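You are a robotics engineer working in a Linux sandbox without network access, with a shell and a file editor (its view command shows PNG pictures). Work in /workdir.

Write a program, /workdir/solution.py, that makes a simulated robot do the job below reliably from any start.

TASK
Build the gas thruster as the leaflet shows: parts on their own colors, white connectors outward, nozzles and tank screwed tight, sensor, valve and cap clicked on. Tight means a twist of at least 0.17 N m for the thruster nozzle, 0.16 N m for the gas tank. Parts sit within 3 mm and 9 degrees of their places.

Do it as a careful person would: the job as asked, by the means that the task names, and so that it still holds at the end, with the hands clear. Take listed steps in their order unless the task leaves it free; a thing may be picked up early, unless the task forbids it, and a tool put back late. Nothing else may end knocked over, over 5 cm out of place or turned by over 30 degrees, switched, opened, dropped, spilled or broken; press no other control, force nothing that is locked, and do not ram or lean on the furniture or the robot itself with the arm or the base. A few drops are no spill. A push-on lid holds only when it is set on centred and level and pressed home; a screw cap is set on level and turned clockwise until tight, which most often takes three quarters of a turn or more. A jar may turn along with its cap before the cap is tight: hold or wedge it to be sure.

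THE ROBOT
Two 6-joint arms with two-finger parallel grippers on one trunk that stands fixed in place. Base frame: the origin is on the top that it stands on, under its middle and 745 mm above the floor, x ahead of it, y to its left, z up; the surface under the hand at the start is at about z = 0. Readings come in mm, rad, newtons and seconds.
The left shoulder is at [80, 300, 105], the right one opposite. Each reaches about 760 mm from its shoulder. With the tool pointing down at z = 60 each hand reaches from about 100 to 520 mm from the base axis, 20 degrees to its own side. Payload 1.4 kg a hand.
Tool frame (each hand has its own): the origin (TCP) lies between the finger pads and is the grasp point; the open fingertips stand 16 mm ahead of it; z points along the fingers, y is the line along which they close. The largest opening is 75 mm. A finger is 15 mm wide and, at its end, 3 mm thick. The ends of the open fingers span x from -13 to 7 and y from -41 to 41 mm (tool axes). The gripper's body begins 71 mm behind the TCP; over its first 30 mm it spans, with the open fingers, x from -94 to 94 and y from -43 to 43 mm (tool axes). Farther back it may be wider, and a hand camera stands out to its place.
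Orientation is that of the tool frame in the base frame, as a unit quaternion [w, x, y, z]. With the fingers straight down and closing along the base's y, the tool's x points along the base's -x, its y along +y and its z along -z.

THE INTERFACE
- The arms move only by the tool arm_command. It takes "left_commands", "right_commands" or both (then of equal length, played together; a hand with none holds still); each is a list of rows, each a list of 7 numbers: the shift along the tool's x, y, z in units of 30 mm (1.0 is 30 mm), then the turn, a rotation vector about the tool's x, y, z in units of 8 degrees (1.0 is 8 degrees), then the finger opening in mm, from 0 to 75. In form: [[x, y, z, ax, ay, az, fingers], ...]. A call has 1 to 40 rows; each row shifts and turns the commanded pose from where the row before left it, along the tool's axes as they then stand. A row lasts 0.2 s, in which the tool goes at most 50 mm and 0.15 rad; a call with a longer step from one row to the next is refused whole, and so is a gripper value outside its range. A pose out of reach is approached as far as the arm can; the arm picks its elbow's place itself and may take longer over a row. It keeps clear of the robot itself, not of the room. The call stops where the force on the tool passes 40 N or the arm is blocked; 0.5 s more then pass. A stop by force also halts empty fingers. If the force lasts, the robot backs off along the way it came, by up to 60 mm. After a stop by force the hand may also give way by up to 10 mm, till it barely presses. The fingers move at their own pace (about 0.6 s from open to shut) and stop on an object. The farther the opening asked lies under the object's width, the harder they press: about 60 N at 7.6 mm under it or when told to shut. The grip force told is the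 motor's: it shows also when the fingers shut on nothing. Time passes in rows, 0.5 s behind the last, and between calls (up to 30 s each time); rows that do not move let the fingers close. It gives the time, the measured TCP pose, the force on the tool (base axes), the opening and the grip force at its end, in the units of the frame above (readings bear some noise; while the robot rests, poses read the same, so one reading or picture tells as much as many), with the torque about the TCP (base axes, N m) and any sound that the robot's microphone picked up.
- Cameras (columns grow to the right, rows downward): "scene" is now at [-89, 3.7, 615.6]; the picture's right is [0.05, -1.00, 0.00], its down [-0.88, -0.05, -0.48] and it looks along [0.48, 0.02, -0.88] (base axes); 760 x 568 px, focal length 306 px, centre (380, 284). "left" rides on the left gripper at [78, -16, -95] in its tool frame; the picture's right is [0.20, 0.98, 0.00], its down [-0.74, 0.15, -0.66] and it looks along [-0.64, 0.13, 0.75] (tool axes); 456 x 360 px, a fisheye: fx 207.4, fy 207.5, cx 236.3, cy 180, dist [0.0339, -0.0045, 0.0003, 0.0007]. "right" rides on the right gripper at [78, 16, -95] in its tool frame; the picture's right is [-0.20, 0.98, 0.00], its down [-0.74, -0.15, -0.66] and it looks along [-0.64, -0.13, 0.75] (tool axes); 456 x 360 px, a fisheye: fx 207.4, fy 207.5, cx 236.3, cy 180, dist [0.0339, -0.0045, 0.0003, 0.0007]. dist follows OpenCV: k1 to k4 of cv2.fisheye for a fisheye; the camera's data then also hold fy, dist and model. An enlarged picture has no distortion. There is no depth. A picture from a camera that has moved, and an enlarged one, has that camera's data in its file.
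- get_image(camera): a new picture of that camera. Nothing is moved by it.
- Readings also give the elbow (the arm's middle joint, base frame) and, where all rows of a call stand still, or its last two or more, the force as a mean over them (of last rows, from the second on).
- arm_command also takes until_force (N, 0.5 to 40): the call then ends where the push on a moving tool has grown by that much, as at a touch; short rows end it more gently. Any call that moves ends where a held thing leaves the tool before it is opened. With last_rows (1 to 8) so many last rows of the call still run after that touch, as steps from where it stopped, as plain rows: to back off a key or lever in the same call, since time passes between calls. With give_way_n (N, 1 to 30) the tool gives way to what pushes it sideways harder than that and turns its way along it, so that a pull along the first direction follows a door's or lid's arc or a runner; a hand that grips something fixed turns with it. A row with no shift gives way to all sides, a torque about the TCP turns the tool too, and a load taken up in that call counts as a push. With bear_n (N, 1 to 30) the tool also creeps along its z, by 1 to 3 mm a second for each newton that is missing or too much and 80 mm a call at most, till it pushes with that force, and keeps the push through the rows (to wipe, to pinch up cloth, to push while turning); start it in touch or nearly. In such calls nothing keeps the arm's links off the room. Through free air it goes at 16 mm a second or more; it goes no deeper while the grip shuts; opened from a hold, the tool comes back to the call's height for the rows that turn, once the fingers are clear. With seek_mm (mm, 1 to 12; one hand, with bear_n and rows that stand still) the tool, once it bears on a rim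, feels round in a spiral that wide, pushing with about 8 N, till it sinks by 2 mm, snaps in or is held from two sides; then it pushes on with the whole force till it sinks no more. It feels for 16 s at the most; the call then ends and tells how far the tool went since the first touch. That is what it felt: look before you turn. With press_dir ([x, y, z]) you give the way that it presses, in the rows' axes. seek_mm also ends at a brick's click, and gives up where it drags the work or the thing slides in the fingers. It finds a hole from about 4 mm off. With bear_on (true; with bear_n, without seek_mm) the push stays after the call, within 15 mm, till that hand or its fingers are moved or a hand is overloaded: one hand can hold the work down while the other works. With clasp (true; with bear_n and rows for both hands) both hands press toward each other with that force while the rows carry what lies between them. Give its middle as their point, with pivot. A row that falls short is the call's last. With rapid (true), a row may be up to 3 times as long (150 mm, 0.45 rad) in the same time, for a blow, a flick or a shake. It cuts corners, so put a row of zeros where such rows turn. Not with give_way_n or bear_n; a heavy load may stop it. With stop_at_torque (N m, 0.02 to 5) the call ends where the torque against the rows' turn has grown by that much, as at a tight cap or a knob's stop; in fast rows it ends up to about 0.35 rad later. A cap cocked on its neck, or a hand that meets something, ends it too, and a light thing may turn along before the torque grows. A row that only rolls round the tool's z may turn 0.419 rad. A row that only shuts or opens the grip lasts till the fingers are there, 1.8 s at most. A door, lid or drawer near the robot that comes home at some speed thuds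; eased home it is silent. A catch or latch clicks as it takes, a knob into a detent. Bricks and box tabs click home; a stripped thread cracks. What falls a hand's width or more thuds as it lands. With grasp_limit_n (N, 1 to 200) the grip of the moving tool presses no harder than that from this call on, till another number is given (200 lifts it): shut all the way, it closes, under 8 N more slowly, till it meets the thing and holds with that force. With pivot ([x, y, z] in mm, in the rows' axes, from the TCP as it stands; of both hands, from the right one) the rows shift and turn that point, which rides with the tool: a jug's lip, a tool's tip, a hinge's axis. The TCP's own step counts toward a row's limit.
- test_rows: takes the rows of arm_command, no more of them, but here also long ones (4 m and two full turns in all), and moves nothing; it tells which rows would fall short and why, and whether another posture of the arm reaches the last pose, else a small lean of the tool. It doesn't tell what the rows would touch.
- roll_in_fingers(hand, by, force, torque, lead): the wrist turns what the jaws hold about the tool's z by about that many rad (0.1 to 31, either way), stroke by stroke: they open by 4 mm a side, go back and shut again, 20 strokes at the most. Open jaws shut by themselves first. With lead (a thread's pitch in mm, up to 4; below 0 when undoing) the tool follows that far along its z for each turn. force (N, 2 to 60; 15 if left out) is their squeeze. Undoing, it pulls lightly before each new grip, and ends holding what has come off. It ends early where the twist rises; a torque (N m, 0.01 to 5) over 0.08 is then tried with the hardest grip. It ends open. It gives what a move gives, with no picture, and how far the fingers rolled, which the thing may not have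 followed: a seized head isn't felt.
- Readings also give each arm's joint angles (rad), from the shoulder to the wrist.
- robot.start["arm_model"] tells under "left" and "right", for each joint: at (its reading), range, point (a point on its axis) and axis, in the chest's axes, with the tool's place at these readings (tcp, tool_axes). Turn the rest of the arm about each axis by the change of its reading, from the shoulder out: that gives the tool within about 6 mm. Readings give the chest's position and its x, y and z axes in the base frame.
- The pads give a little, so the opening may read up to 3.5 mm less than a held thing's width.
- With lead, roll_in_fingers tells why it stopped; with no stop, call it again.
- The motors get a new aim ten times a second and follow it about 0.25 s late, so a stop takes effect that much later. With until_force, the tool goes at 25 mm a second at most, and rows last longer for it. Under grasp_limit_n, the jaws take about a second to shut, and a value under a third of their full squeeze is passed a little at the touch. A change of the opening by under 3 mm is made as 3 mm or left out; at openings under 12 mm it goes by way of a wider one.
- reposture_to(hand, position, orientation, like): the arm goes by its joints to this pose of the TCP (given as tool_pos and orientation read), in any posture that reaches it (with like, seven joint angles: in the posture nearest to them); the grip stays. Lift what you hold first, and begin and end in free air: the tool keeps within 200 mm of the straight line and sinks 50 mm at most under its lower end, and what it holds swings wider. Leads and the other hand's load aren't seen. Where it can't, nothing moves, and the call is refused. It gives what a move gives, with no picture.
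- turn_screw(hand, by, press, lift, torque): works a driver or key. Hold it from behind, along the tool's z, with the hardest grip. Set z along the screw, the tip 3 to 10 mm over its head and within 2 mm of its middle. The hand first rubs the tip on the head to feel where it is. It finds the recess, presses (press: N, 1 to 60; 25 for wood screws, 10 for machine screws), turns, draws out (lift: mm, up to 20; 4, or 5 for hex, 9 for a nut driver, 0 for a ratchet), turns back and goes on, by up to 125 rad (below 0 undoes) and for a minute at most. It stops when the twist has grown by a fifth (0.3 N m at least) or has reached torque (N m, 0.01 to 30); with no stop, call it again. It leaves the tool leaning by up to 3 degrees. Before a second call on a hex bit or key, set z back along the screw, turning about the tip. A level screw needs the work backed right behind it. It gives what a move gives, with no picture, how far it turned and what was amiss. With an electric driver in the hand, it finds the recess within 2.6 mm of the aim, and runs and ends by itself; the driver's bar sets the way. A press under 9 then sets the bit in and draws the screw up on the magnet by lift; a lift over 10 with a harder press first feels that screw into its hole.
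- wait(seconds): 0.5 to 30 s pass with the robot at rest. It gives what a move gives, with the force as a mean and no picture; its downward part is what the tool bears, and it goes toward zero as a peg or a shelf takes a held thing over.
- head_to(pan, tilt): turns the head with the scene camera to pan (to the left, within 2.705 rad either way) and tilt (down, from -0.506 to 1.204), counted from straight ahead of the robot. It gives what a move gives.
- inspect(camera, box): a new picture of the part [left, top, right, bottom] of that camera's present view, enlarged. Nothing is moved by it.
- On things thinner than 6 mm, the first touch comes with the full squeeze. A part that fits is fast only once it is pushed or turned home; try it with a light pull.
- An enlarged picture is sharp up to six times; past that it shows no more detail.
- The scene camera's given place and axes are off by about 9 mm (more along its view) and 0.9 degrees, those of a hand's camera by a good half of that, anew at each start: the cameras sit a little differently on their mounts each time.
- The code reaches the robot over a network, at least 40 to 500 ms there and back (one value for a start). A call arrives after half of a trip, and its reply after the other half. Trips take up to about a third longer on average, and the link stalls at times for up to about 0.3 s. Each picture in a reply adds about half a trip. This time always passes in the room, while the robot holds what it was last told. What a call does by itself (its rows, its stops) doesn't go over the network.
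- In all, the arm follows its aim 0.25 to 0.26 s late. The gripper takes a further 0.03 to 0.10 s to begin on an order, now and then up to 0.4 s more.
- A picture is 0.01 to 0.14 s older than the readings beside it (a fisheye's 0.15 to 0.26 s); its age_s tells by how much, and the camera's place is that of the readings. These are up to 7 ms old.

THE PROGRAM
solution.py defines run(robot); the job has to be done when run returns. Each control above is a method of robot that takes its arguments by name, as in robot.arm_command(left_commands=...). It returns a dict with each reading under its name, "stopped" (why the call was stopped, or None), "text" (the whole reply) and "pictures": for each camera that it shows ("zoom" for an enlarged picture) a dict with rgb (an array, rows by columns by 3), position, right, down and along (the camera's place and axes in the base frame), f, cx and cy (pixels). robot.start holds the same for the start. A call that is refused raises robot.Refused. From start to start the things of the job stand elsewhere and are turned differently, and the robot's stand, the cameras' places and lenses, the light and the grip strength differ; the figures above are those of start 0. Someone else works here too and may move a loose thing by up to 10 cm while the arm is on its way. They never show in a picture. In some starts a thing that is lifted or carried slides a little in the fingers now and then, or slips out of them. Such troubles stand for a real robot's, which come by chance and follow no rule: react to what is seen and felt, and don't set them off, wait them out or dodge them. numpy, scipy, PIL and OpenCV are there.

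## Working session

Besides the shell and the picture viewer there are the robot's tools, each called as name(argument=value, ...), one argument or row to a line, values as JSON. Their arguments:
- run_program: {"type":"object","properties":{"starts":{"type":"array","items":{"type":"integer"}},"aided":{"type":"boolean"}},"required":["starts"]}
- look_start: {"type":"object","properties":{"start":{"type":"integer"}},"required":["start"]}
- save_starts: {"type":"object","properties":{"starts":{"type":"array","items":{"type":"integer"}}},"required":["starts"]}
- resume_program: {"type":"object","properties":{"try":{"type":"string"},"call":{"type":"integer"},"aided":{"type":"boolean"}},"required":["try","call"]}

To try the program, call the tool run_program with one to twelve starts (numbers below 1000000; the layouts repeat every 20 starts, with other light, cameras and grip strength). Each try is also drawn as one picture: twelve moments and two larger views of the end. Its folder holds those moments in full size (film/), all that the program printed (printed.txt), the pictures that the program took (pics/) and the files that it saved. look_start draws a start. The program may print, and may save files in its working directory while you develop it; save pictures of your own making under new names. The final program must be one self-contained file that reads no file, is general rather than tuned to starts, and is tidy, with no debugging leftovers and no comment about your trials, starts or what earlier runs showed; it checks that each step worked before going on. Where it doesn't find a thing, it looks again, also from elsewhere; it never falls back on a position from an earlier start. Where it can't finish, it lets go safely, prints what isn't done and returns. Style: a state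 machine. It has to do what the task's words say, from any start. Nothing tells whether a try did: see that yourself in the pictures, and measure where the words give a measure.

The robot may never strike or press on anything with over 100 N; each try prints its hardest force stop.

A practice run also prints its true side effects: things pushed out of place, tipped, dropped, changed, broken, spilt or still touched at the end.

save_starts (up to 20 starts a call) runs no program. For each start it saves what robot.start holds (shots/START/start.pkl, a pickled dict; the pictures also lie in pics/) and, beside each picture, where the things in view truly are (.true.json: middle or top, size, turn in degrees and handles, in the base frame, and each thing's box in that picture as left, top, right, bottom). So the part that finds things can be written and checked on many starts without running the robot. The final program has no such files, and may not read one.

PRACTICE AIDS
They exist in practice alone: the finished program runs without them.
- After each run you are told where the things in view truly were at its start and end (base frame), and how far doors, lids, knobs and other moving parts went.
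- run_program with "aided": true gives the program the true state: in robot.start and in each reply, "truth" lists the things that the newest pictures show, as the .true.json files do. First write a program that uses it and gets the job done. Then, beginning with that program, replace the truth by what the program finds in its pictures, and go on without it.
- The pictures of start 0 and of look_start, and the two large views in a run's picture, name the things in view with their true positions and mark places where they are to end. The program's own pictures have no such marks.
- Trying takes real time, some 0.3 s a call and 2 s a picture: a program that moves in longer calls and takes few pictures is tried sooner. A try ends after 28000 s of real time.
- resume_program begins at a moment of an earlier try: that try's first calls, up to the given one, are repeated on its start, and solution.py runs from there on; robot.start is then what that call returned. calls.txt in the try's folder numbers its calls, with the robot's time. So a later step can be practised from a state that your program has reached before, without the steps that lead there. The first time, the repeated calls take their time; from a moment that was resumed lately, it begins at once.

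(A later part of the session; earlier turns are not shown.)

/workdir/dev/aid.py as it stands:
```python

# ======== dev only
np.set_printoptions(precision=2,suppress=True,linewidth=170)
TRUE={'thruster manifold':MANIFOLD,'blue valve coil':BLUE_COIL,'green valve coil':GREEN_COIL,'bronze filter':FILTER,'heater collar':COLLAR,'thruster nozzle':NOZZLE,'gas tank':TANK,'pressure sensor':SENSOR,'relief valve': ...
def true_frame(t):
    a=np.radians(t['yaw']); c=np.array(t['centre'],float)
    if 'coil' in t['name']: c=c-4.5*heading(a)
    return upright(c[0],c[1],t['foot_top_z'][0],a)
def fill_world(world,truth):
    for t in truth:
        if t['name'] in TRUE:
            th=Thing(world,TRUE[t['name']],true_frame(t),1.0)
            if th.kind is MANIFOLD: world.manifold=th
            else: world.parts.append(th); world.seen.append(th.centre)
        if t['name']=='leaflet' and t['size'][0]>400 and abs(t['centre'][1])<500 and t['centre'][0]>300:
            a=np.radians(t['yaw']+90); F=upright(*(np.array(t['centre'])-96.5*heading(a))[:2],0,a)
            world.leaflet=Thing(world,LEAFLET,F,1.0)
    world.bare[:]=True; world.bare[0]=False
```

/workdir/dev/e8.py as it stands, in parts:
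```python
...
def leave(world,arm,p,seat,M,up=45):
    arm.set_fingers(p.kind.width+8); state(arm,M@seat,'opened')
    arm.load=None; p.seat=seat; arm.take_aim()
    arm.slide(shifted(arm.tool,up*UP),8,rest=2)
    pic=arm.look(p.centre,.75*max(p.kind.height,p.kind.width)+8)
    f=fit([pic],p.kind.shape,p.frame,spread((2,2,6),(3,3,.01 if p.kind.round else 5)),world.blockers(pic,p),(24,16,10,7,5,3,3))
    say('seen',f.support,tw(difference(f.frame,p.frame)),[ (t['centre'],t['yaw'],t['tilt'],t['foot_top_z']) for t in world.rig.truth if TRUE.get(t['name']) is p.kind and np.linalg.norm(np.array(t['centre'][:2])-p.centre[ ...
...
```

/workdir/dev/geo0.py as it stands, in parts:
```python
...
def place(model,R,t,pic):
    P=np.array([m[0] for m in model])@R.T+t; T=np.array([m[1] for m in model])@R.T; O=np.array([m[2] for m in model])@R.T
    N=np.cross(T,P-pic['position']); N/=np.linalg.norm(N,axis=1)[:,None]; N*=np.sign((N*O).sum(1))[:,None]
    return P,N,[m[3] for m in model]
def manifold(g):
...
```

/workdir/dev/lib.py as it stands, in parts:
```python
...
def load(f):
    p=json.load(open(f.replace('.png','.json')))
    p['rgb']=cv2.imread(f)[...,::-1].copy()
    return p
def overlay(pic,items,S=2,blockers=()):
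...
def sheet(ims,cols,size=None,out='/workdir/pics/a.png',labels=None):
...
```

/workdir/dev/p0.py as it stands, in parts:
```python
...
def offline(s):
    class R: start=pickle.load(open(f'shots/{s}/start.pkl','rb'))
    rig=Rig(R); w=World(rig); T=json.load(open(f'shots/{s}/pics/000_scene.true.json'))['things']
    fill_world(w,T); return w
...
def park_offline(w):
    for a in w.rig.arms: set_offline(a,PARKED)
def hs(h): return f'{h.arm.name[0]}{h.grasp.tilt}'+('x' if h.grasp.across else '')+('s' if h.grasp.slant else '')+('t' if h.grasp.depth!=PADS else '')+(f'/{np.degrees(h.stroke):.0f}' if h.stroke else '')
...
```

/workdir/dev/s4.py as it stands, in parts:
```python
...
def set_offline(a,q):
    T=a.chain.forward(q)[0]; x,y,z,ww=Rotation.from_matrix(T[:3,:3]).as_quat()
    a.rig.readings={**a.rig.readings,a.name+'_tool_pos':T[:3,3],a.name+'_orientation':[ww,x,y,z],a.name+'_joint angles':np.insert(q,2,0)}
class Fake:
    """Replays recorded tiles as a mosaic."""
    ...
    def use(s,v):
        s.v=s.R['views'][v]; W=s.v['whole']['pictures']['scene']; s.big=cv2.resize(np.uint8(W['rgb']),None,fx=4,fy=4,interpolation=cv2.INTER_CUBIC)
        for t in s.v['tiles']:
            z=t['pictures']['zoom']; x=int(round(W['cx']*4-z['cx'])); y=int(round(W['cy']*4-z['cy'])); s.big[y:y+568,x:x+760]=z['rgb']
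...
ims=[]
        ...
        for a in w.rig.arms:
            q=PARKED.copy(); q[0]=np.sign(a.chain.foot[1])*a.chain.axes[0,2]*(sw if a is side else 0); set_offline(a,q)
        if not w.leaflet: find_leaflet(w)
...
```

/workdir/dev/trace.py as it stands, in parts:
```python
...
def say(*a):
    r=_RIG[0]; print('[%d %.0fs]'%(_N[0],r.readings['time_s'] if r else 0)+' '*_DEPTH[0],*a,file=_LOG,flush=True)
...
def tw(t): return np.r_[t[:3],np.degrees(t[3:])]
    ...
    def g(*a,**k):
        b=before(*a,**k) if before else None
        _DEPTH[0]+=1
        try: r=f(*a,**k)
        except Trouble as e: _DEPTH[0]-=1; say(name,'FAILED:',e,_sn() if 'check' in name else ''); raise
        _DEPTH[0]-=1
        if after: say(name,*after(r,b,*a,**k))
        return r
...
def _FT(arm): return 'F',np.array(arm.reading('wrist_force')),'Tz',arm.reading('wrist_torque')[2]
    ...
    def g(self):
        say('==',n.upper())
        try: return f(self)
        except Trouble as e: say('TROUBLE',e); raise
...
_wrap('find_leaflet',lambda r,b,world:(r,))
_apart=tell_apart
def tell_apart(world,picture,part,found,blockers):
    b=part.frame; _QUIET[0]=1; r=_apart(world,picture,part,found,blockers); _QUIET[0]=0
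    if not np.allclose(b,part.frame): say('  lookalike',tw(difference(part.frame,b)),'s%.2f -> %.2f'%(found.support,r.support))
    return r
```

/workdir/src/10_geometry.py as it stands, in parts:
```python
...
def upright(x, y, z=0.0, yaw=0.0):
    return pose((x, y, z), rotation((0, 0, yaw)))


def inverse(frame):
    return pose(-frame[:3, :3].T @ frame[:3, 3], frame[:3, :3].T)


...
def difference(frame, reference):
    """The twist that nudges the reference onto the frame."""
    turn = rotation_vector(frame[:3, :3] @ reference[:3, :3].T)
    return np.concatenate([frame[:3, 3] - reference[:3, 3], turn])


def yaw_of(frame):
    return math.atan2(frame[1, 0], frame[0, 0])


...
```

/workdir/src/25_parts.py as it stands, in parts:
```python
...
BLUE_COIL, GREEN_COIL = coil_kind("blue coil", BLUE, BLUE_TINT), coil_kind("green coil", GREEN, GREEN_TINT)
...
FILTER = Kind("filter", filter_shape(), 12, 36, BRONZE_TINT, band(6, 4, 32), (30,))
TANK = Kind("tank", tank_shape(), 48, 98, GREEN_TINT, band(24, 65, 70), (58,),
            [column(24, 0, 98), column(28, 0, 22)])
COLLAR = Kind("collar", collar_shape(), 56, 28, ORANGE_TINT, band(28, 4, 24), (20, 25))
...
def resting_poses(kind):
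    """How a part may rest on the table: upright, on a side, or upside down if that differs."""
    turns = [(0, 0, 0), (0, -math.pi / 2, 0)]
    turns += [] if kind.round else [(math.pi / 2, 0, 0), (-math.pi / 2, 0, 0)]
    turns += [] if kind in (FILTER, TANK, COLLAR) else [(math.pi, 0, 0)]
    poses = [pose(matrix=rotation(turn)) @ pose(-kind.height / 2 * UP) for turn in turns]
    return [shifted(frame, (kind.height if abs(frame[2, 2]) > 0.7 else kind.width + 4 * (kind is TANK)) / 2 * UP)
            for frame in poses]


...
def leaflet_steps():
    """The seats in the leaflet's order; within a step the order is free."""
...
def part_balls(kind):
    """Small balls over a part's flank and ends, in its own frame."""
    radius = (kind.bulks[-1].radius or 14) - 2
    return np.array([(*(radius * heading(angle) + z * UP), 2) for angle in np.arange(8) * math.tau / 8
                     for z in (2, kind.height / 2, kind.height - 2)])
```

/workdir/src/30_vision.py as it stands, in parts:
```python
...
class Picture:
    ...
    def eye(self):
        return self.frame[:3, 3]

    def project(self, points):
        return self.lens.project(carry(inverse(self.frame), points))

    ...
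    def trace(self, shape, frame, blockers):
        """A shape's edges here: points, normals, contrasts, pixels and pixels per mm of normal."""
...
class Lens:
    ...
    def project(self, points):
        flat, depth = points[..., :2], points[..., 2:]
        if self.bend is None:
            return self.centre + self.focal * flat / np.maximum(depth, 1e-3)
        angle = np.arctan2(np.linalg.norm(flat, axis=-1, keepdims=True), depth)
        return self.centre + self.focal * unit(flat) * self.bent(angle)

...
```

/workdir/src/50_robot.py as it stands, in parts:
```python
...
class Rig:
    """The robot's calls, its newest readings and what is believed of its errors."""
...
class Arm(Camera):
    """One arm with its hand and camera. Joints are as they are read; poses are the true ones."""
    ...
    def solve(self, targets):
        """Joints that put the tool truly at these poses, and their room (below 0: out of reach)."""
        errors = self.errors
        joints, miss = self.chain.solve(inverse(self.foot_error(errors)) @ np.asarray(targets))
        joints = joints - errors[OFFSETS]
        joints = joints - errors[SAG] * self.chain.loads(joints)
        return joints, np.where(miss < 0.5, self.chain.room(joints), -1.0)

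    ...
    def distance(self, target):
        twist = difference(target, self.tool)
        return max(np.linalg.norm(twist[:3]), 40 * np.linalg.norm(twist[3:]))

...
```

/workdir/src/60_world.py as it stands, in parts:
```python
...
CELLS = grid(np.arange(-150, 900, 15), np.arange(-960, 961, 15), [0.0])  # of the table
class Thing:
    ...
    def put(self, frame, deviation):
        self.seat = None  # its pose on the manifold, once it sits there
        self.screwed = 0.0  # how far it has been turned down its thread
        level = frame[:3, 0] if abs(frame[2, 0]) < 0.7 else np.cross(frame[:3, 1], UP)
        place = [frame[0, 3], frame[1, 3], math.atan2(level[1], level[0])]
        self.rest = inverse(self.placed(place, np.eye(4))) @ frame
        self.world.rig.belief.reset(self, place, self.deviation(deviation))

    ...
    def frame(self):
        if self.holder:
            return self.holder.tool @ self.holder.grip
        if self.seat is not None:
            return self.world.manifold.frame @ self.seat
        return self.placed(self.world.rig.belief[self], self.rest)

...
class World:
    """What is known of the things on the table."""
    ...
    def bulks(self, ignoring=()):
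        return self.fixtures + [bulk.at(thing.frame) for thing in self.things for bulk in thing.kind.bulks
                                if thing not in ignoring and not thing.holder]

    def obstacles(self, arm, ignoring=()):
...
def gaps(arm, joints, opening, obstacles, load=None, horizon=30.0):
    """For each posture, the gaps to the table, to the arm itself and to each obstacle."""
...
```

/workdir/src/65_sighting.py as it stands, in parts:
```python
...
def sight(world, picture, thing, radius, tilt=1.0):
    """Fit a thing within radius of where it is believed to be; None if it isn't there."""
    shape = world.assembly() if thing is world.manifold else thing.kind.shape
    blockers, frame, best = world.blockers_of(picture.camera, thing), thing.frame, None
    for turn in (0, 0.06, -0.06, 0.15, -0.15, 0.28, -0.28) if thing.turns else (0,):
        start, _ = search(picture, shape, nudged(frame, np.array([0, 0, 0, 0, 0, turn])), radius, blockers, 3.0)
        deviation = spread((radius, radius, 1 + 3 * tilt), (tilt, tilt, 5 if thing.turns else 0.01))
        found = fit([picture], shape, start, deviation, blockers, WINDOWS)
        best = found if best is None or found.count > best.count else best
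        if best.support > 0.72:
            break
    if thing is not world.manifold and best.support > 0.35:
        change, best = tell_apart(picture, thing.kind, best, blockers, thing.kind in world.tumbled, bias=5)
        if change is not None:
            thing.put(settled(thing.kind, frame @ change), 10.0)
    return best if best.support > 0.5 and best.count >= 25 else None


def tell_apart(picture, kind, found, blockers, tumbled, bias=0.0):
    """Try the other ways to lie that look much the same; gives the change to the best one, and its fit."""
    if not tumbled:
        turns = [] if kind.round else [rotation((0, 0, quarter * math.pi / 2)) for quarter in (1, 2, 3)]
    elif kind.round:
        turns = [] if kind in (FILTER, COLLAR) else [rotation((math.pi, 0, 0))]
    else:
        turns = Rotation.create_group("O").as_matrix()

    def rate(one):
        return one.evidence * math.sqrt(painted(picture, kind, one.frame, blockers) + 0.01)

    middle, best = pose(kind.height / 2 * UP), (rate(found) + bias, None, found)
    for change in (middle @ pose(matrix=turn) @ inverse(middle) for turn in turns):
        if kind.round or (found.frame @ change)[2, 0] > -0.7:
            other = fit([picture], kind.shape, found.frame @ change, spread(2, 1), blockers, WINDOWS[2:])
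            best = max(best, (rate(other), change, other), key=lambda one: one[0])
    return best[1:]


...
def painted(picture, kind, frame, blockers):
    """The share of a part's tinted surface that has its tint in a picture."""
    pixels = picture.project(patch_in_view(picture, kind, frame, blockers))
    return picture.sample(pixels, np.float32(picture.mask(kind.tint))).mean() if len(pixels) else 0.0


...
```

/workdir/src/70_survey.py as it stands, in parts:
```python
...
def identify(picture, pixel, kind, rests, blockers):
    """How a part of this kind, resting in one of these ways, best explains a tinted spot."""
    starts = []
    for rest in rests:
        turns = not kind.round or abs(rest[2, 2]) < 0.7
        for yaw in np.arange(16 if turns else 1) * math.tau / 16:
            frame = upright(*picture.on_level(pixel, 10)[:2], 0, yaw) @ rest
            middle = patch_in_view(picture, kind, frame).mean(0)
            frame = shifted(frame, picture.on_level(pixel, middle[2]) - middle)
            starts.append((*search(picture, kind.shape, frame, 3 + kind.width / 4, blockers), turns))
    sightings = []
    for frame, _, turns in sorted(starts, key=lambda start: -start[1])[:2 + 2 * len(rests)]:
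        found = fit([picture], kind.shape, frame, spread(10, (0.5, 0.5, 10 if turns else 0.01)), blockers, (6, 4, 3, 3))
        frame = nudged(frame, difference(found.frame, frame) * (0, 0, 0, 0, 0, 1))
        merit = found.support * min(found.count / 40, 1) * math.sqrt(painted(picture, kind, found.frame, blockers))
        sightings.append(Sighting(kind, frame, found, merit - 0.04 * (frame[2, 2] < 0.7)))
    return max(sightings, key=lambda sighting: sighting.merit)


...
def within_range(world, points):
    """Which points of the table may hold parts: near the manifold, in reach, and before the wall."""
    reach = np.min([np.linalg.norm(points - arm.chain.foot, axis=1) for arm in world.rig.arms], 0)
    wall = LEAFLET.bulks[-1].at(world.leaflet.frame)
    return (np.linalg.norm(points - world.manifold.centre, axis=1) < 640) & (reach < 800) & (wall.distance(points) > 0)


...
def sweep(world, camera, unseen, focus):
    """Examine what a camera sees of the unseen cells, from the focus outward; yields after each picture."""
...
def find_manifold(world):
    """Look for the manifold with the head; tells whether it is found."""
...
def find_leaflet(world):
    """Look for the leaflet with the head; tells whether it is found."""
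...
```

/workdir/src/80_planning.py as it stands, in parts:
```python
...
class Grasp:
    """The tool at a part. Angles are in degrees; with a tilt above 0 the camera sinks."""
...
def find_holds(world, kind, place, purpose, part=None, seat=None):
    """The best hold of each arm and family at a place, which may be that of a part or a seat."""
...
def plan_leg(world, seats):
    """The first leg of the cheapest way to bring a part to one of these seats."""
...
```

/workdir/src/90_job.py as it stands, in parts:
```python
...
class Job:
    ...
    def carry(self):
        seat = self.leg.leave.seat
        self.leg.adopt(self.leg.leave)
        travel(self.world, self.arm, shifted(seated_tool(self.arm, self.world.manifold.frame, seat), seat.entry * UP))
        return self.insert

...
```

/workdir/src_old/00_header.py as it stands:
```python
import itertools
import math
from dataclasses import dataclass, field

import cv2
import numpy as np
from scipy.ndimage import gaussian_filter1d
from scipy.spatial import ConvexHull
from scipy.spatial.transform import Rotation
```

```bash
cd /workdir; cat > dev/ed.py <<'EOF'
def sub(f,a,b):
    f='/workdir/'+f; s=open(f).read(); assert s.count(a)==1,(f,s.count(a),a); open(f,'w').write(s.replace(a,b))
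def between(f,a,b,new):
    f='/workdir/'+f; s=open(f).read(); i=s.index(a); j=s.index(b,i) if b else len(s); open(f,'w').write(s[:i]+new+s[j:])
EOF
python3 - <<'EOF'
exec(open('/workdir/dev/ed.py').read())
sub('src/65_sighting.py','thing.put(settled(thing.kind, frame @ change), 10.0)','thing.put(frame @ change, 10.0)')
sub('src/65_sighting.py','[] if kind in (FILTER, COLLAR) else','[] if kind in (FILTER, TANK, COLLAR) else')
sub('src/25_parts.py','turns = [(0, 0, 0), (0, -math.pi / 2, 0)]','turns = [(0, 0, 0), (0, -math.radians(94 if kind is TANK else 90), 0)]')
sub('src/70_survey.py','''    return max(sightings, key=lambda sighting: sighting.merit)
''','''    best = max(sightings, key=lambda sighting: sighting.merit)
    if not kind.round and best.merit > 0.3:
        change, best.found = tell_apart(picture, kind, best.found, blockers, tumbled=len(rests) > 1)
        best.frame = best.frame if change is None else best.frame @ change
    return best
''')
between('dev/trace.py','_apart=tell_apart',None,'''_apart=tell_apart
def tell_apart(picture,kind,found,*a,**k):
    q=_QUIET[0]; _QUIET[0]=1; r=_apart(picture,kind,found,*a,**k); _QUIET[0]=q
    if r[0] is not None and not q: say('  lookalike',tw(difference(r[0],np.eye(4)))[3:],'e%.0f -> %.0f'%(found.evidence,r[1].evidence))
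    return r
_settle=Arm.settle
def _settle_(self,target,*a,**k):
    _settle(self,target,*a,**k)
    if self.distance(target)>2.5: say('  unsettled',tw(difference(self.tool,target)),'lead',tw(self.lead),'q',self.joints,*_FT(self),self.rig.last['text'][:200].replace('\\n',' '))
Arm.settle=_settle_
''')
EOF
(python3 dev/s4.py 0 > /tmp/s40.txt 2>&1 &  python3 dev/s4.py 1 > /tmp/s41.txt 2>&1; wait); cat /tmp/s40.txt /tmp/s41.txt | cut -c1-170
```

```text
   MISSED thruster nozzle [380.0, 585.0, 17.0]
22 tiles [18, 4] 11s man 2.0 maxerr [ 2.71 88.99] merits [0.68 0.69 0.7 ] EXTRA []
25 tiles [14, 5] 22s man 5.0 maxerr [4.29 0.86] merits [0.68 0.69 0.69] EXTRA []
30 tiles [19, 6] 20s man 8.0 maxerr [1.53 0.71] merits [0.48 0.66 0.73] EXTRA []
32 tiles [20, 4] 11s man 11.0 maxerr [4.33 0.8 ] merits [0.57 0.68 0.73] EXTRA []
35 tiles [14, 4] 17s man 13.0 maxerr [2.68 0.54] merits [0.59 0.66 0.71] EXTRA []
38 tiles [11, 4] 10s man 19.0 maxerr [3.26 1.41] merits [0.67 0.71 0.75] EXTRA []
   MISSED green valve coil [447.0, -635.0, 12.0]
23 tiles [15, 5] 8s man 8.0 maxerr [4.11 0.75] merits [0.5  0.69 0.73] EXTRA []
   MISSED bronze filter [328.0, 383.0, 18.0]
   MISSED thruster nozzle [313.0, 546.0, 17.0]
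   MISSED relief valve [143.0, 393.0, 14.0]
26 tiles [15, 4] 9s man 8.0 maxerr [1.95 1.02] merits [0.64 0.73 0.74] EXTRA []
   MISSED thruster nozzle [309.0, -422.0, 17.0]
31 tiles [12, 4] 13s man 7.0 maxerr [2.21 1.2 ] merits [0.62 0.67 0.67] EXTRA []
33 tiles [11, 4] 15s man 6.0 maxerr [2.19 0.25] merits [0.7  0.71 0.72] EXTRA []
36 tiles [15, 2] 12s man 1.0 maxerr [4.73 1.26] merits [0.67 0.68 0.68] EXTRA []
39 tiles [15, 6] 17s man 3.0 maxerr [3.79 0.49] merits [0.51 0.56 0.7 ] EXTRA []
```

```bash
cd /workdir; cat > dev/s7.py <<'EOF'
exec(open('/workdir/dev/s4.py').read().split('ims=[]')[0])
R=pickle.load(open('runs/022_start22/rec.pkl','rb')); F=Fake(R); w=World(Rig(F)); ims=[]; labs=[]
_ta=tell_apart
def tell_apart(pic,kind,found,bl,*a,**k):
    r=_ta(pic,kind,found,bl,*a,**k)
    if r[0] is not None:
        u=np.int32(pic.project(found.frame[:3,3])); a=np.maximum(u-50,0)*3
        for f in (found,r[1]): ims.append(overlay(pic,[(kind.shape,f.frame)],3,bl)[a[1]:a[1]+300,a[0]:a[0]+300]); labs.append('%.0f %.2f %.2f'%(f.evidence,f.support,painted(pic,kind,f.frame,bl)))
    return r
for v,sw in enumerate((0,1.5)):
    F.use(v)
    for a in w.rig.arms:
        q=np.array([0,-.4,1.9,1.2,math.pi/2,0]); q[0]=np.sign(a.chain.foot[1])*a.chain.axes[0,2]*(sw if a is w.rig.arms[0] else 0); set_offline(a,q)
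    if not v: find_leaflet(w); find_manifold(w); unseen=within_range(w,CELLS)
    for _ in sweep(w,w.rig.head,unseen,w.manifold.centre): pass
sheet(ims,6,300,labels=labs)
EOF
python3 dev/s7.py
```

```text
(no output)
```

View /workdir/pics/a.png

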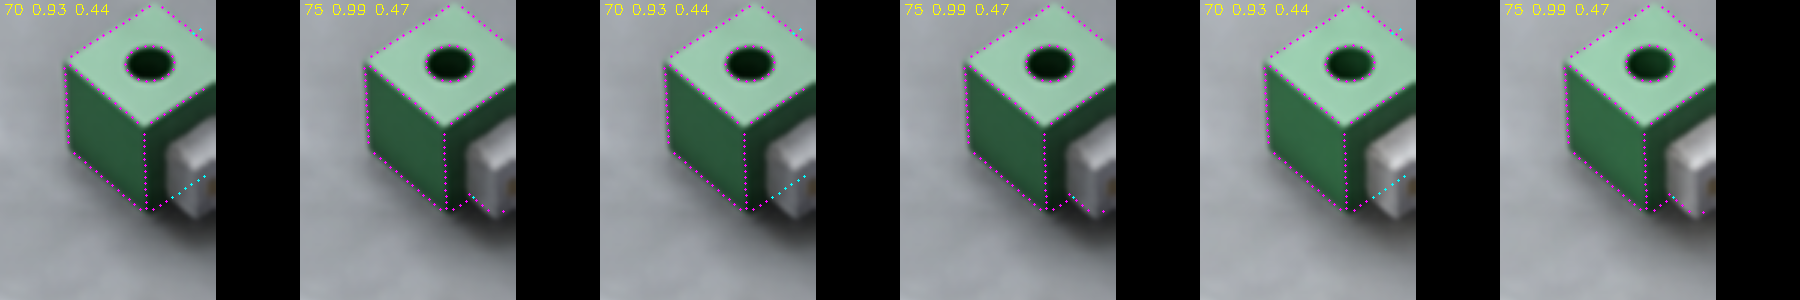

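```bash
cd /workdir; python3 - <<'EOF'
s=open('dev/s7.py').read()
s=s.replace("_ta=tell_apart","""_ad=admit
def admit(w,pic,s):
    if not s.kind.round and s.merit>.4:
        print(s.kind.name,s.frame[:2,3].round(),np.degrees(yaw_of(s.frame)).round(),'%.2f'%s.merit,pic.project(s.frame[:3,3]).round())
        if s.frame[1,3]>150:
          u=np.int32(pic.project(s.found.frame[:3,3])); a=np.maximum(u-60,0)*3; ims.append(overlay(pic,[(s.kind.shape,s.found.frame)],3)[a[1]:a[1]+330,a[0]:a[0]+330]); labs.append(s.merit)
    _ad(w,pic,s)
_ta=tell_apart""").replace("if r[0] is not None:","if 0:")
s+="\nprint([(t['name'],t['centre'],t['yaw']) for t in R['views'][1]['whole']['truth'] if 'coil' in t['name']])"
open('dev/s7.py','w').write(s)
EOF
python3 dev/s7.py | uniq
```

```text
blue coil [422. 202.] -179.0 0.84 [265. 283.]
green coil [454. 277.] -116.0 0.64 [166. 208.]
green coil [456. 277.] -116.0 0.64 [167. 205.]
blue coil [330. 563.] -115.0 0.93 [211.  69.]
green coil [235. 273.] 72.0 0.69 [578. 351.]
green coil [235. 273.] 72.0 0.69 [577. 352.]
green coil [457. 277.] -116.0 0.68 [738.  59.]
green coil [456. 278.] -116.0 0.61 [738.  60.]
blue coil [330. 563.] -115.0 0.93 [211. 497.]
green coil [457. 277.] -116.0 0.68 [739. 487.]
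green coil [456. 278.] -116.0 0.61 [738. 488.]
green coil [457. 277.] -116.0 0.68 [738. 347.]
green coil [454. 277.] -116.0 0.61 [737. 351.]
[('blue valve coil', [323.0, 559.0, 12.0], -114.0), ('blue valve coil', [414.0, 204.0, 12.0], -179.0), ('green valve coil', [233.0, 278.0, 12.0], 72.0), ('green valve coil', [451.0, 275.0, 12.0], -115.0)]
```

```bash
cd /workdir; sed -i 's/q=PARKED.copy(); q\[0\]/q=np.array([0,-.4,1.9,1.2,math.pi\/2,0]); q[0]/' dev/s4.py; (python3 dev/s4.py 0 > /tmp/s40.txt 2>&1 &  python3 dev/s4.py 1 > /tmp/s41.txt 2>&1; wait); cat /tmp/s40.txt /tmp/s41.txt | cut -c1-110
```

```text
22 tiles [19, 4] 12s man 2.0 maxerr [3.15 0.79] merits [0.68 0.69 0.7 ] EXTRA []
25 tiles [14, 3] 16s man 5.0 maxerr [4.29 0.86] merits [0.69 0.7  0.74] EXTRA []
30 tiles [18, 5] 15s man 8.0 maxerr [1.42 0.69] merits [0.48 0.66 0.73] EXTRA []
32 tiles [23, 4] 11s man 11.0 maxerr [4.24 0.75] merits [0.68 0.73 0.75] EXTRA []
35 tiles [15, 3] 16s man 13.0 maxerr [2.45 0.52] merits [0.6  0.67 0.71] EXTRA []
38 tiles [12, 3] 10s man 19.0 maxerr [3.61 1.21] merits [0.67 0.71 0.75] EXTRA []
23 tiles [13, 4] 8s man 5.0 maxerr [3.99 0.99] merits [0.69 0.73 0.75] EXTRA []
   MISSED relief valve [143.0, 393.0, 14.0]
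26 tiles [16, 4] 9s man 8.0 maxerr [3.25 1.  ] merits [0.55 0.64 0.73] EXTRA []
   MISSED thruster nozzle [309.0, -422.0, 17.0]
31 tiles [14, 5] 12s man 7.0 maxerr [2.21 1.09] merits [0.62 0.67 0.67] EXTRA []
33 tiles [13, 4] 15s man 6.0 maxerr [2.37 0.38] merits [0.7  0.71 0.73] EXTRA []
36 tiles [14, 3] 11s man 1.0 maxerr [4.63 1.27] merits [0.67 0.68 0.7 ] EXTRA []
39 tiles [15, 5] 13s man 3.0 maxerr [3.94 0.45] merits [0.52 0.56 0.7 ] EXTRA []
```

```bash
cd /workdir; cat > dev/r2.py <<'EOF'
exec(open('/workdir/dev/p0.py').read().split("if __name__")[0])
w=offline(13); park_offline(w); a=w.rig.arms[1]
p=[p for p in w.parts if p.kind is GREEN_COIL][1]; F=p.frame; res=[]
C=list(itertools.product((12,14,17,20),(13,17,21),range(45,61,3),(90,270),(-20,-10,0,10,20),(-24,-16,-8,0,8,16,24)))
T=np.array([F@Grasp(GREEN_COIL,l,d,t,s,sl).frame@upright(0,0,0,np.radians(r)) for l,d,t,s,sl,r in C])
q,room=a.solve(T); ok=np.flatnonzero(room>0.03); g=gaps(a,q[ok],45,w.obstacles(a,[p])).min(1)
for r in (0,8,16,24):
  sel=[(g[k],room[i],C[i],T[i][2,1],carry(inverse(F)@T[i],(0,0,15))) for k,i in enumerate(ok) if abs(C[i][5])==r]
  for x in sorted(sel,key=lambda x:-x[0])[:4]: print('%.1f %.2f'%x[:2],x[2],'%.2f'%x[3],x[4].round())
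EOF
python3 dev/r2.py
```

```text
2.5 0.17 (20, 21, 54, 270, 20, 0) 0.00 [ 3.  5. 24.]
2.5 0.21 (20, 21, 54, 270, 0, 0) 0.00 [ 5.  5. 24.]
2.5 0.27 (20, 21, 54, 270, 10, 0) 0.00 [ 4.  5. 24.]
0.1 0.06 (20, 17, 54, 270, 20, 0) 0.00 [ 4.  2. 21.]
5.1 0.13 (20, 21, 54, 270, 20, 8) 0.11 [ 3.  5. 24.]
5.1 0.27 (20, 21, 54, 270, 10, 8) 0.11 [ 4.  5. 24.]
5.1 0.25 (20, 21, 54, 270, 0, 8) 0.11 [ 5.  5. 24.]
2.8 0.20 (20, 17, 54, 270, 10, 8) 0.11 [ 4.  2. 21.]
9.1 0.11 (20, 21, 54, 270, 20, 16) 0.22 [ 3.  5. 24.]
9.1 0.28 (20, 21, 54, 270, 10, 16) 0.22 [ 4.  5. 24.]
9.1 0.14 (20, 21, 54, 270, -10, 16) 0.22 [ 5.  5. 24.]
9.1 0.29 (20, 21, 54, 270, 0, 16) 0.22 [ 5.  5. 24.]
12.3 0.10 (20, 21, 54, 270, 20, 24) 0.33 [ 3.  5. 24.]
12.3 0.25 (20, 21, 54, 270, -10, 24) 0.33 [ 5.  5. 24.]
12.3 0.31 (20, 21, 54, 270, 10, 24) 0.33 [ 4.  5. 24.]
12.3 0.34 (20, 21, 54, 270, 0, 24) 0.33 [ 5.  5. 24.]
```

```bash
cd /workdir; cat > dev/p1.py <<'EOF'
"""random tumbled part: does the planner get it home?"""
exec(open('/workdir/dev/p0.py').read().split("if __name__")[0])
rng=np.random.default_rng(int(sys.argv[1]))
for it in range(int(sys.argv[2])):
    s=int(rng.choice([0,2,4,5,6,7,8,9,10,11,12,14,15,16,17,18,19])); w=offline(s); park_offline(w); steps=leaflet_steps()
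    k=int(rng.choice([0,0,0,1,1,2,2,2,3,4,5])); seats=[x for st in steps[:k] for x in st]; st=steps[k]; rng.shuffle(st); j=rng.integers(len(st)); seats+=st[:j]; seat=st[j]
    for x in seats: next(p for p in w.parts if p.kind is x.kind and p.seat is None).seat=x.home
    P=[p for p in w.parts if p.kind is seat.kind and p.seat is None]; p=P[0]
    for o in P[1:]: w.parts.remove(o)
    rests=resting_poses(p.kind)[1:]; r=rng.integers(len(rests))
    for _ in range(200):
        xy=(p.centre+rng.uniform(0,1)*(w.manifold.centre-p.centre))[:2]+rng.normal(0,35,2); F=upright(*xy,0,rng.uniform(0,6.3))@rests[r]
        pts=carry(F,part_balls(p.kind)[:,:3])
        gap=min(b.distance(pts).min() for b in w.bulks([p]))
        if gap>2: break
    p.put(F,1); t=time.time(); out=[]
    for n in range(5):
        try: leg=plan_leg(w,[seat])
        except Trouble: out.append('NONE takes=%d'%len(find_holds(w,p.kind,p.frame,'take',p))); break
        out.append(hs(leg.take)+('' if leg.leave.seat else '>'+('LIE' if leg.leave.place[2,2]<.7 else 'SET')))
        if leg.leave.seat: break
        p.put(leg.leave.place,1)
    print(s,p.kind.name,'rest',r+1,xy.round(),'gap %.0f'%gap,'%.0fs'%(time.time()-t),*out,flush=True)
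EOF
(timeout 500 python3 dev/p1.py 0 22 > /tmp/p10.txt 2>&1 & timeout 500 python3 dev/p1.py 1 22 > /tmp/p11.txt 2>&1; wait); cat /tmp/p10.txt /tmp/p11.txt | cut -c1-130
```

```text
17 sensor rest 1 [ 302. -203.] gap 40 8s r108t>LIE l-45t>SET r0
Traceback (most recent call last):
  File "/workdir/dev/p1.py", line 7, in <module>
    for x in seats: next(p for p in w.parts if p.kind is x.kind and p.seat is None).seat=x.home
                    ~~~~^^^^^^^^^^^^^^^^^^^^^^^^^^^^^^^^^^^^^^^^^^^^^^^^^^^^^^^^^^^
StopIteration
10 cap rest 1 [337. 172.] gap 23 5s l-81t>LIE r-45t>SET l0
17 sensor rest 2 [ 334. -199.] gap 18 8s r135t>LIE l-45t>SET r0
10 valve rest 2 [331. 189.] gap 16 8s r135t>LIE l-45t>SET l0
7 collar rest 1 [334.  52.] gap 68 2s l-45>SET l0
8 cap rest 2 [ 367. -351.] gap 5 3s NONE takes=3
10 sensor rest 1 [380. 158.] gap 63 3s l-45t>SET l0
4 collar rest 1 [ 655. -345.] gap 83 7s r135>LIE l45>SET r0
Traceback (most recent call last):
  File "/workdir/dev/p1.py", line 7, in <module>
    for x in seats: next(p for p in w.parts if p.kind is x.kind and p.seat is None).seat=x.home
                    ~~~~^^^^^^^^^^^^^^^^^^^^^^^^^^^^^^^^^^^^^^^^^^^^^^^^^^^^^^^^^^^
StopIteration
```

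```bash
cd /workdir && wc -l src/* && cat dev/mk.sh && cat src/00_header.py src/90_job.py
```

```text
    12 src/00_header.py
    76 src/10_geometry.py
   199 src/20_shapes.py
   213 src/25_parts.py
   172 src/30_vision.py
   120 src/40_kinematics.py
   274 src/50_robot.py
   213 src/60_world.py
   103 src/65_sighting.py
   211 src/70_survey.py
   314 src/80_planning.py
   163 src/85_handling.py
   137 src/87_fitting.py
   218 src/90_job.py
  2425 total
#!/bin/bash
cd /workdir; cat src/*.py "$@" > solution.py && (cd /tmp && python3 -c "import sys; sys.path.insert(0,'/workdir'); import solution" ) && wc -l solution.py
import contextlib
import functools
import itertools
import math
from dataclasses import dataclass

import cv2
import numpy as np
from scipy.ndimage import gaussian_filter1d
from scipy.spatial import ConvexHull, cKDTree
from scipy.spatial.transform import Rotation

# ---------------------------------------------------------------- the job

PATIENCE = 16  # troubles in a row after which the job is given up
SEARCHES = 4  # for the same missing part
SURE = 0.58  # the merit from which a part counts as found beyond doubt


class Job:
    """The state machine. Each state is a method that does one thing and returns the next state."""

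    def __init__(self, robot):
        self.world = World(Rig(robot))
        self.steps = leaflet_steps()  # the seats that are still to be done
        self.leg = None
        self.begun = None  # a part that is on its seat but not yet found to be home, with that seat
        self.fastened = False  # whether that part has been clicked on or tightened
        self.manifold_lost, self.searches = True, 0
        self.trouble, self.troubles = None, 0

    def run(self):
        state = self.find_kit
        while state:
            try:
                state = state()
            except Trouble as trouble:
                print(f"Trouble: {trouble}.")
                self.trouble, self.troubles = trouble, self.troubles + 1
                state = self.recover if self.troubles < PATIENCE else self.give_up

    @property
    def arm(self):
        return self.leg.take.arm

    def find_kit(self):
        """Find the leaflet, which stands in the arms' way, and the manifold."""
        world = self.world
        for camera in vantages(world, thorough=True):
            if camera is world.rig.head and (world.leaflet or find_leaflet(world)) and find_manifold(world):
                self.manifold_lost = False
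                return self.take_stock if world.parts else self.search
        raise Trouble("the manifold is not found" if world.leaflet else "the leaflet is not found")

    def search(self):
        """Look over the table for the parts that are lacking, more thoroughly each time."""
        world, thorough, first = self.world, self.searches > 0, not self.world.parts
        self.searches += 1
        focus = world.misses[-1] if world.misses else world.manifold.centre
        unseen = within_range(world, CELLS)
        if thorough:
            world.tumbled |= world.lacking(SURE)
            world.misses.clear()
        for camera in vantages(world, thorough):
            for _ in sweep(world, camera, unseen.copy() if thorough else unseen, focus):
                if not first and not world.lacking(SURE):
                    break
            if not world.lacking(SURE):
                break
        return self.take_stock

    def take_stock(self):
        """Get the hands clear and turn to what is needed next."""
        world = self.world
        for arm in world.rig.arms:
            park(world, arm)
        if self.manifold_lost:
            return self.find_kit
        if self.leg and self.arm.load:
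            return self.put_back
        self.leg = None
        if not self.steps:
            return self.finish
        return self.search if world.lacking() and self.searches < 2 else self.choose

    def choose(self):
        world = self.world
        seats = [seat for seat in self.steps[0] if any(part.kind is seat.kind for part in world.loose_parts)]
        if not seats and not self.begun:
            return self.search_with_hands if self.searches < SEARCHES else self.give_up
        self.leg = plan_regrip(world, *self.begun) if self.begun else plan_leg(world, seats)
        return self.fetch if self.arm.calibrated else self.learn_arm

    def learn_arm(self):
        calibrate(self.world, self.arm)
        return self.take_stock

    def search_with_hands(self):
        for arm in self.world.rig.arms:
            if not arm.calibrated and np.linalg.norm(self.world.manifold.centre - arm.chain.foot) < 600:
                calibrate(self.world, arm)
                park(self.world, arm)
        return self.search

    def fetch(self):
        leg, arm = self.leg, self.arm
        take(self.world, leg.part, leg.take)
        leg.part.merit, leg.snaps = 1.0, self.world.rig.snaps
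        if self.begun:
            return self.lift_off if comes_off(arm) else self.fasten
        lift(self.world, arm, leg.take.way)
        check_load(self.world, arm)
        return self.carry if leg.leave.seat else self.set_aside

    def set_aside(self):
        self.leg.adopt(self.leg.leave)
        set_down(self.world, self.leg.leave)
        return self.take_stock

    def carry(self):
        seat = self.leg.leave.seat
        self.leg.adopt(self.leg.leave)
        travel(self.world, self.arm, shifted(seated_tool(self.arm, self.world.manifold.frame, seat), seat.entry * UP))
        return self.insert

    def insert(self):
        seat, part = self.leg.leave.seat, self.leg.part
        self.leg.tries, self.leg.snaps = self.leg.tries + 1, self.world.rig.snaps
        enter(self.world, self.arm, seat)
        part.seat, part.screwed = shifted(seat.home, seat.loose * UP), 0.0
        self.begun, self.fastened = (part, seat), False
        return self.fasten

    def fasten(self):
        part, seat = self.begun
        if seat.pitch:
            screw(self.arm, self.leg.leave)
        elif seat.loose:
            click(self.arm, self.leg.snaps)
        part.seat, self.fastened = seat.home, True
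        let_go(self.arm, self.leg.leave.opening)
        self.arm.slide(shifted(self.arm.tool, self.leg.leave.way), rest=2)
        return self.verify

    def verify(self):
        """See whether the part is home, from further viewpoints if it doesn't seem so."""
        (part, seat), sightings = self.begun, 0
        for _ in seat_views(self.world, self.arm):
            seen = check_seat(self.world, self.arm, part, seat)
            if seen is None:
                continue
            part.seat, sightings, off = seen, sightings + 1, difference(seen, seat.home)
            if self.fastened and np.linalg.norm(off[:3]) < 2.2 and np.linalg.norm(off[3:]) < math.radians(7):
                return self.tick_off
            if not self.fastened:
                return self.take_stock
            if sightings == 2:
                break
        self.fastened = False
        if sightings:
            raise Trouble(f"the {part.kind.name} is not home")
        self.begun = None
        raise Lost(part, "is not on its seat")

    def tick_off(self):
        self.steps[0].remove(self.begun[1])
        self.steps = [step for step in self.steps if step]
        self.begun, self.troubles = None, 0
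        return self.take_stock

    def lift_off(self):
        """Take the load up from its seat, to try anew."""
        seat, part = self.leg.leave.seat, self.leg.part
        part.seat, self.begun = None, None
        height = foot_offset(self.arm, seated_tool(self.arm, self.world.manifold.frame, seat))[2]
        self.arm.slide(shifted(self.arm.tool, max(seat.entry - height, 0) * UP), 4.0, rest=2)
        self.world.manifold.loosen(4)
        if self.manifold_lost:
            return self.take_stock
        return self.insert if self.leg.tries < 3 else self.put_back

    def put_back(self):
        """Set the load down on the table, to take it anew."""
        self.world.snags.append(self.leg.leave.tool)
        self.leg.tries = 0
        hold = plan_stop(self.world, self.leg)
        self.leg.adopt(hold)
        set_down(self.world, hold)
        return self.take_stock

    def recover(self):
        """After a trouble: see what the hand holds, and get it clear."""
        world, leg, lost = self.world, self.leg, getattr(self.trouble, "thing", None)
        self.manifold_lost |= lost is world.manifold
        if leg is None:
            return self.take_stock
        arm = self.arm
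        arm.take_aim()
        if lost is leg.part:
            if not self.begun and lost in world.parts:
                world.forget(lost)
                self.searches = 0
            arm.load = None
        if arm.load and self.begun and not comes_off(arm):
            let_go(arm, leg.leave.opening)
        if arm.load:
            return self.lift_off if leg.tries or self.begun else self.take_stock
        world.snags.append(leg.leave.tool if self.begun else leg.take.tool)
        arm.set_fingers(min(max(leg.take.opening, arm.reading("finger_gap") + 6), 75))
        withdraw(arm)
        return self.verify if self.begun and not self.manifold_lost else self.take_stock

    def finish(self):
        print("The thruster is built.")

    def give_up(self):
        """Let go safely, get the hands clear and tell what is left."""
        for arm in self.world.rig.arms:
            if arm.load and not self.begun:
                with contextlib.suppress(Trouble):
                    self.put_back()
            with contextlib.suppress(Trouble):
                let_go(arm, max(arm.opening, min(arm.reading("finger_gap") + 12, 75)))
                withdraw(arm)
                park(self.world, arm)
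        print("Not done:", ", ".join(seat.kind.name for step in self.steps for seat in step))


def run(robot):
    Job(robot).run()
```

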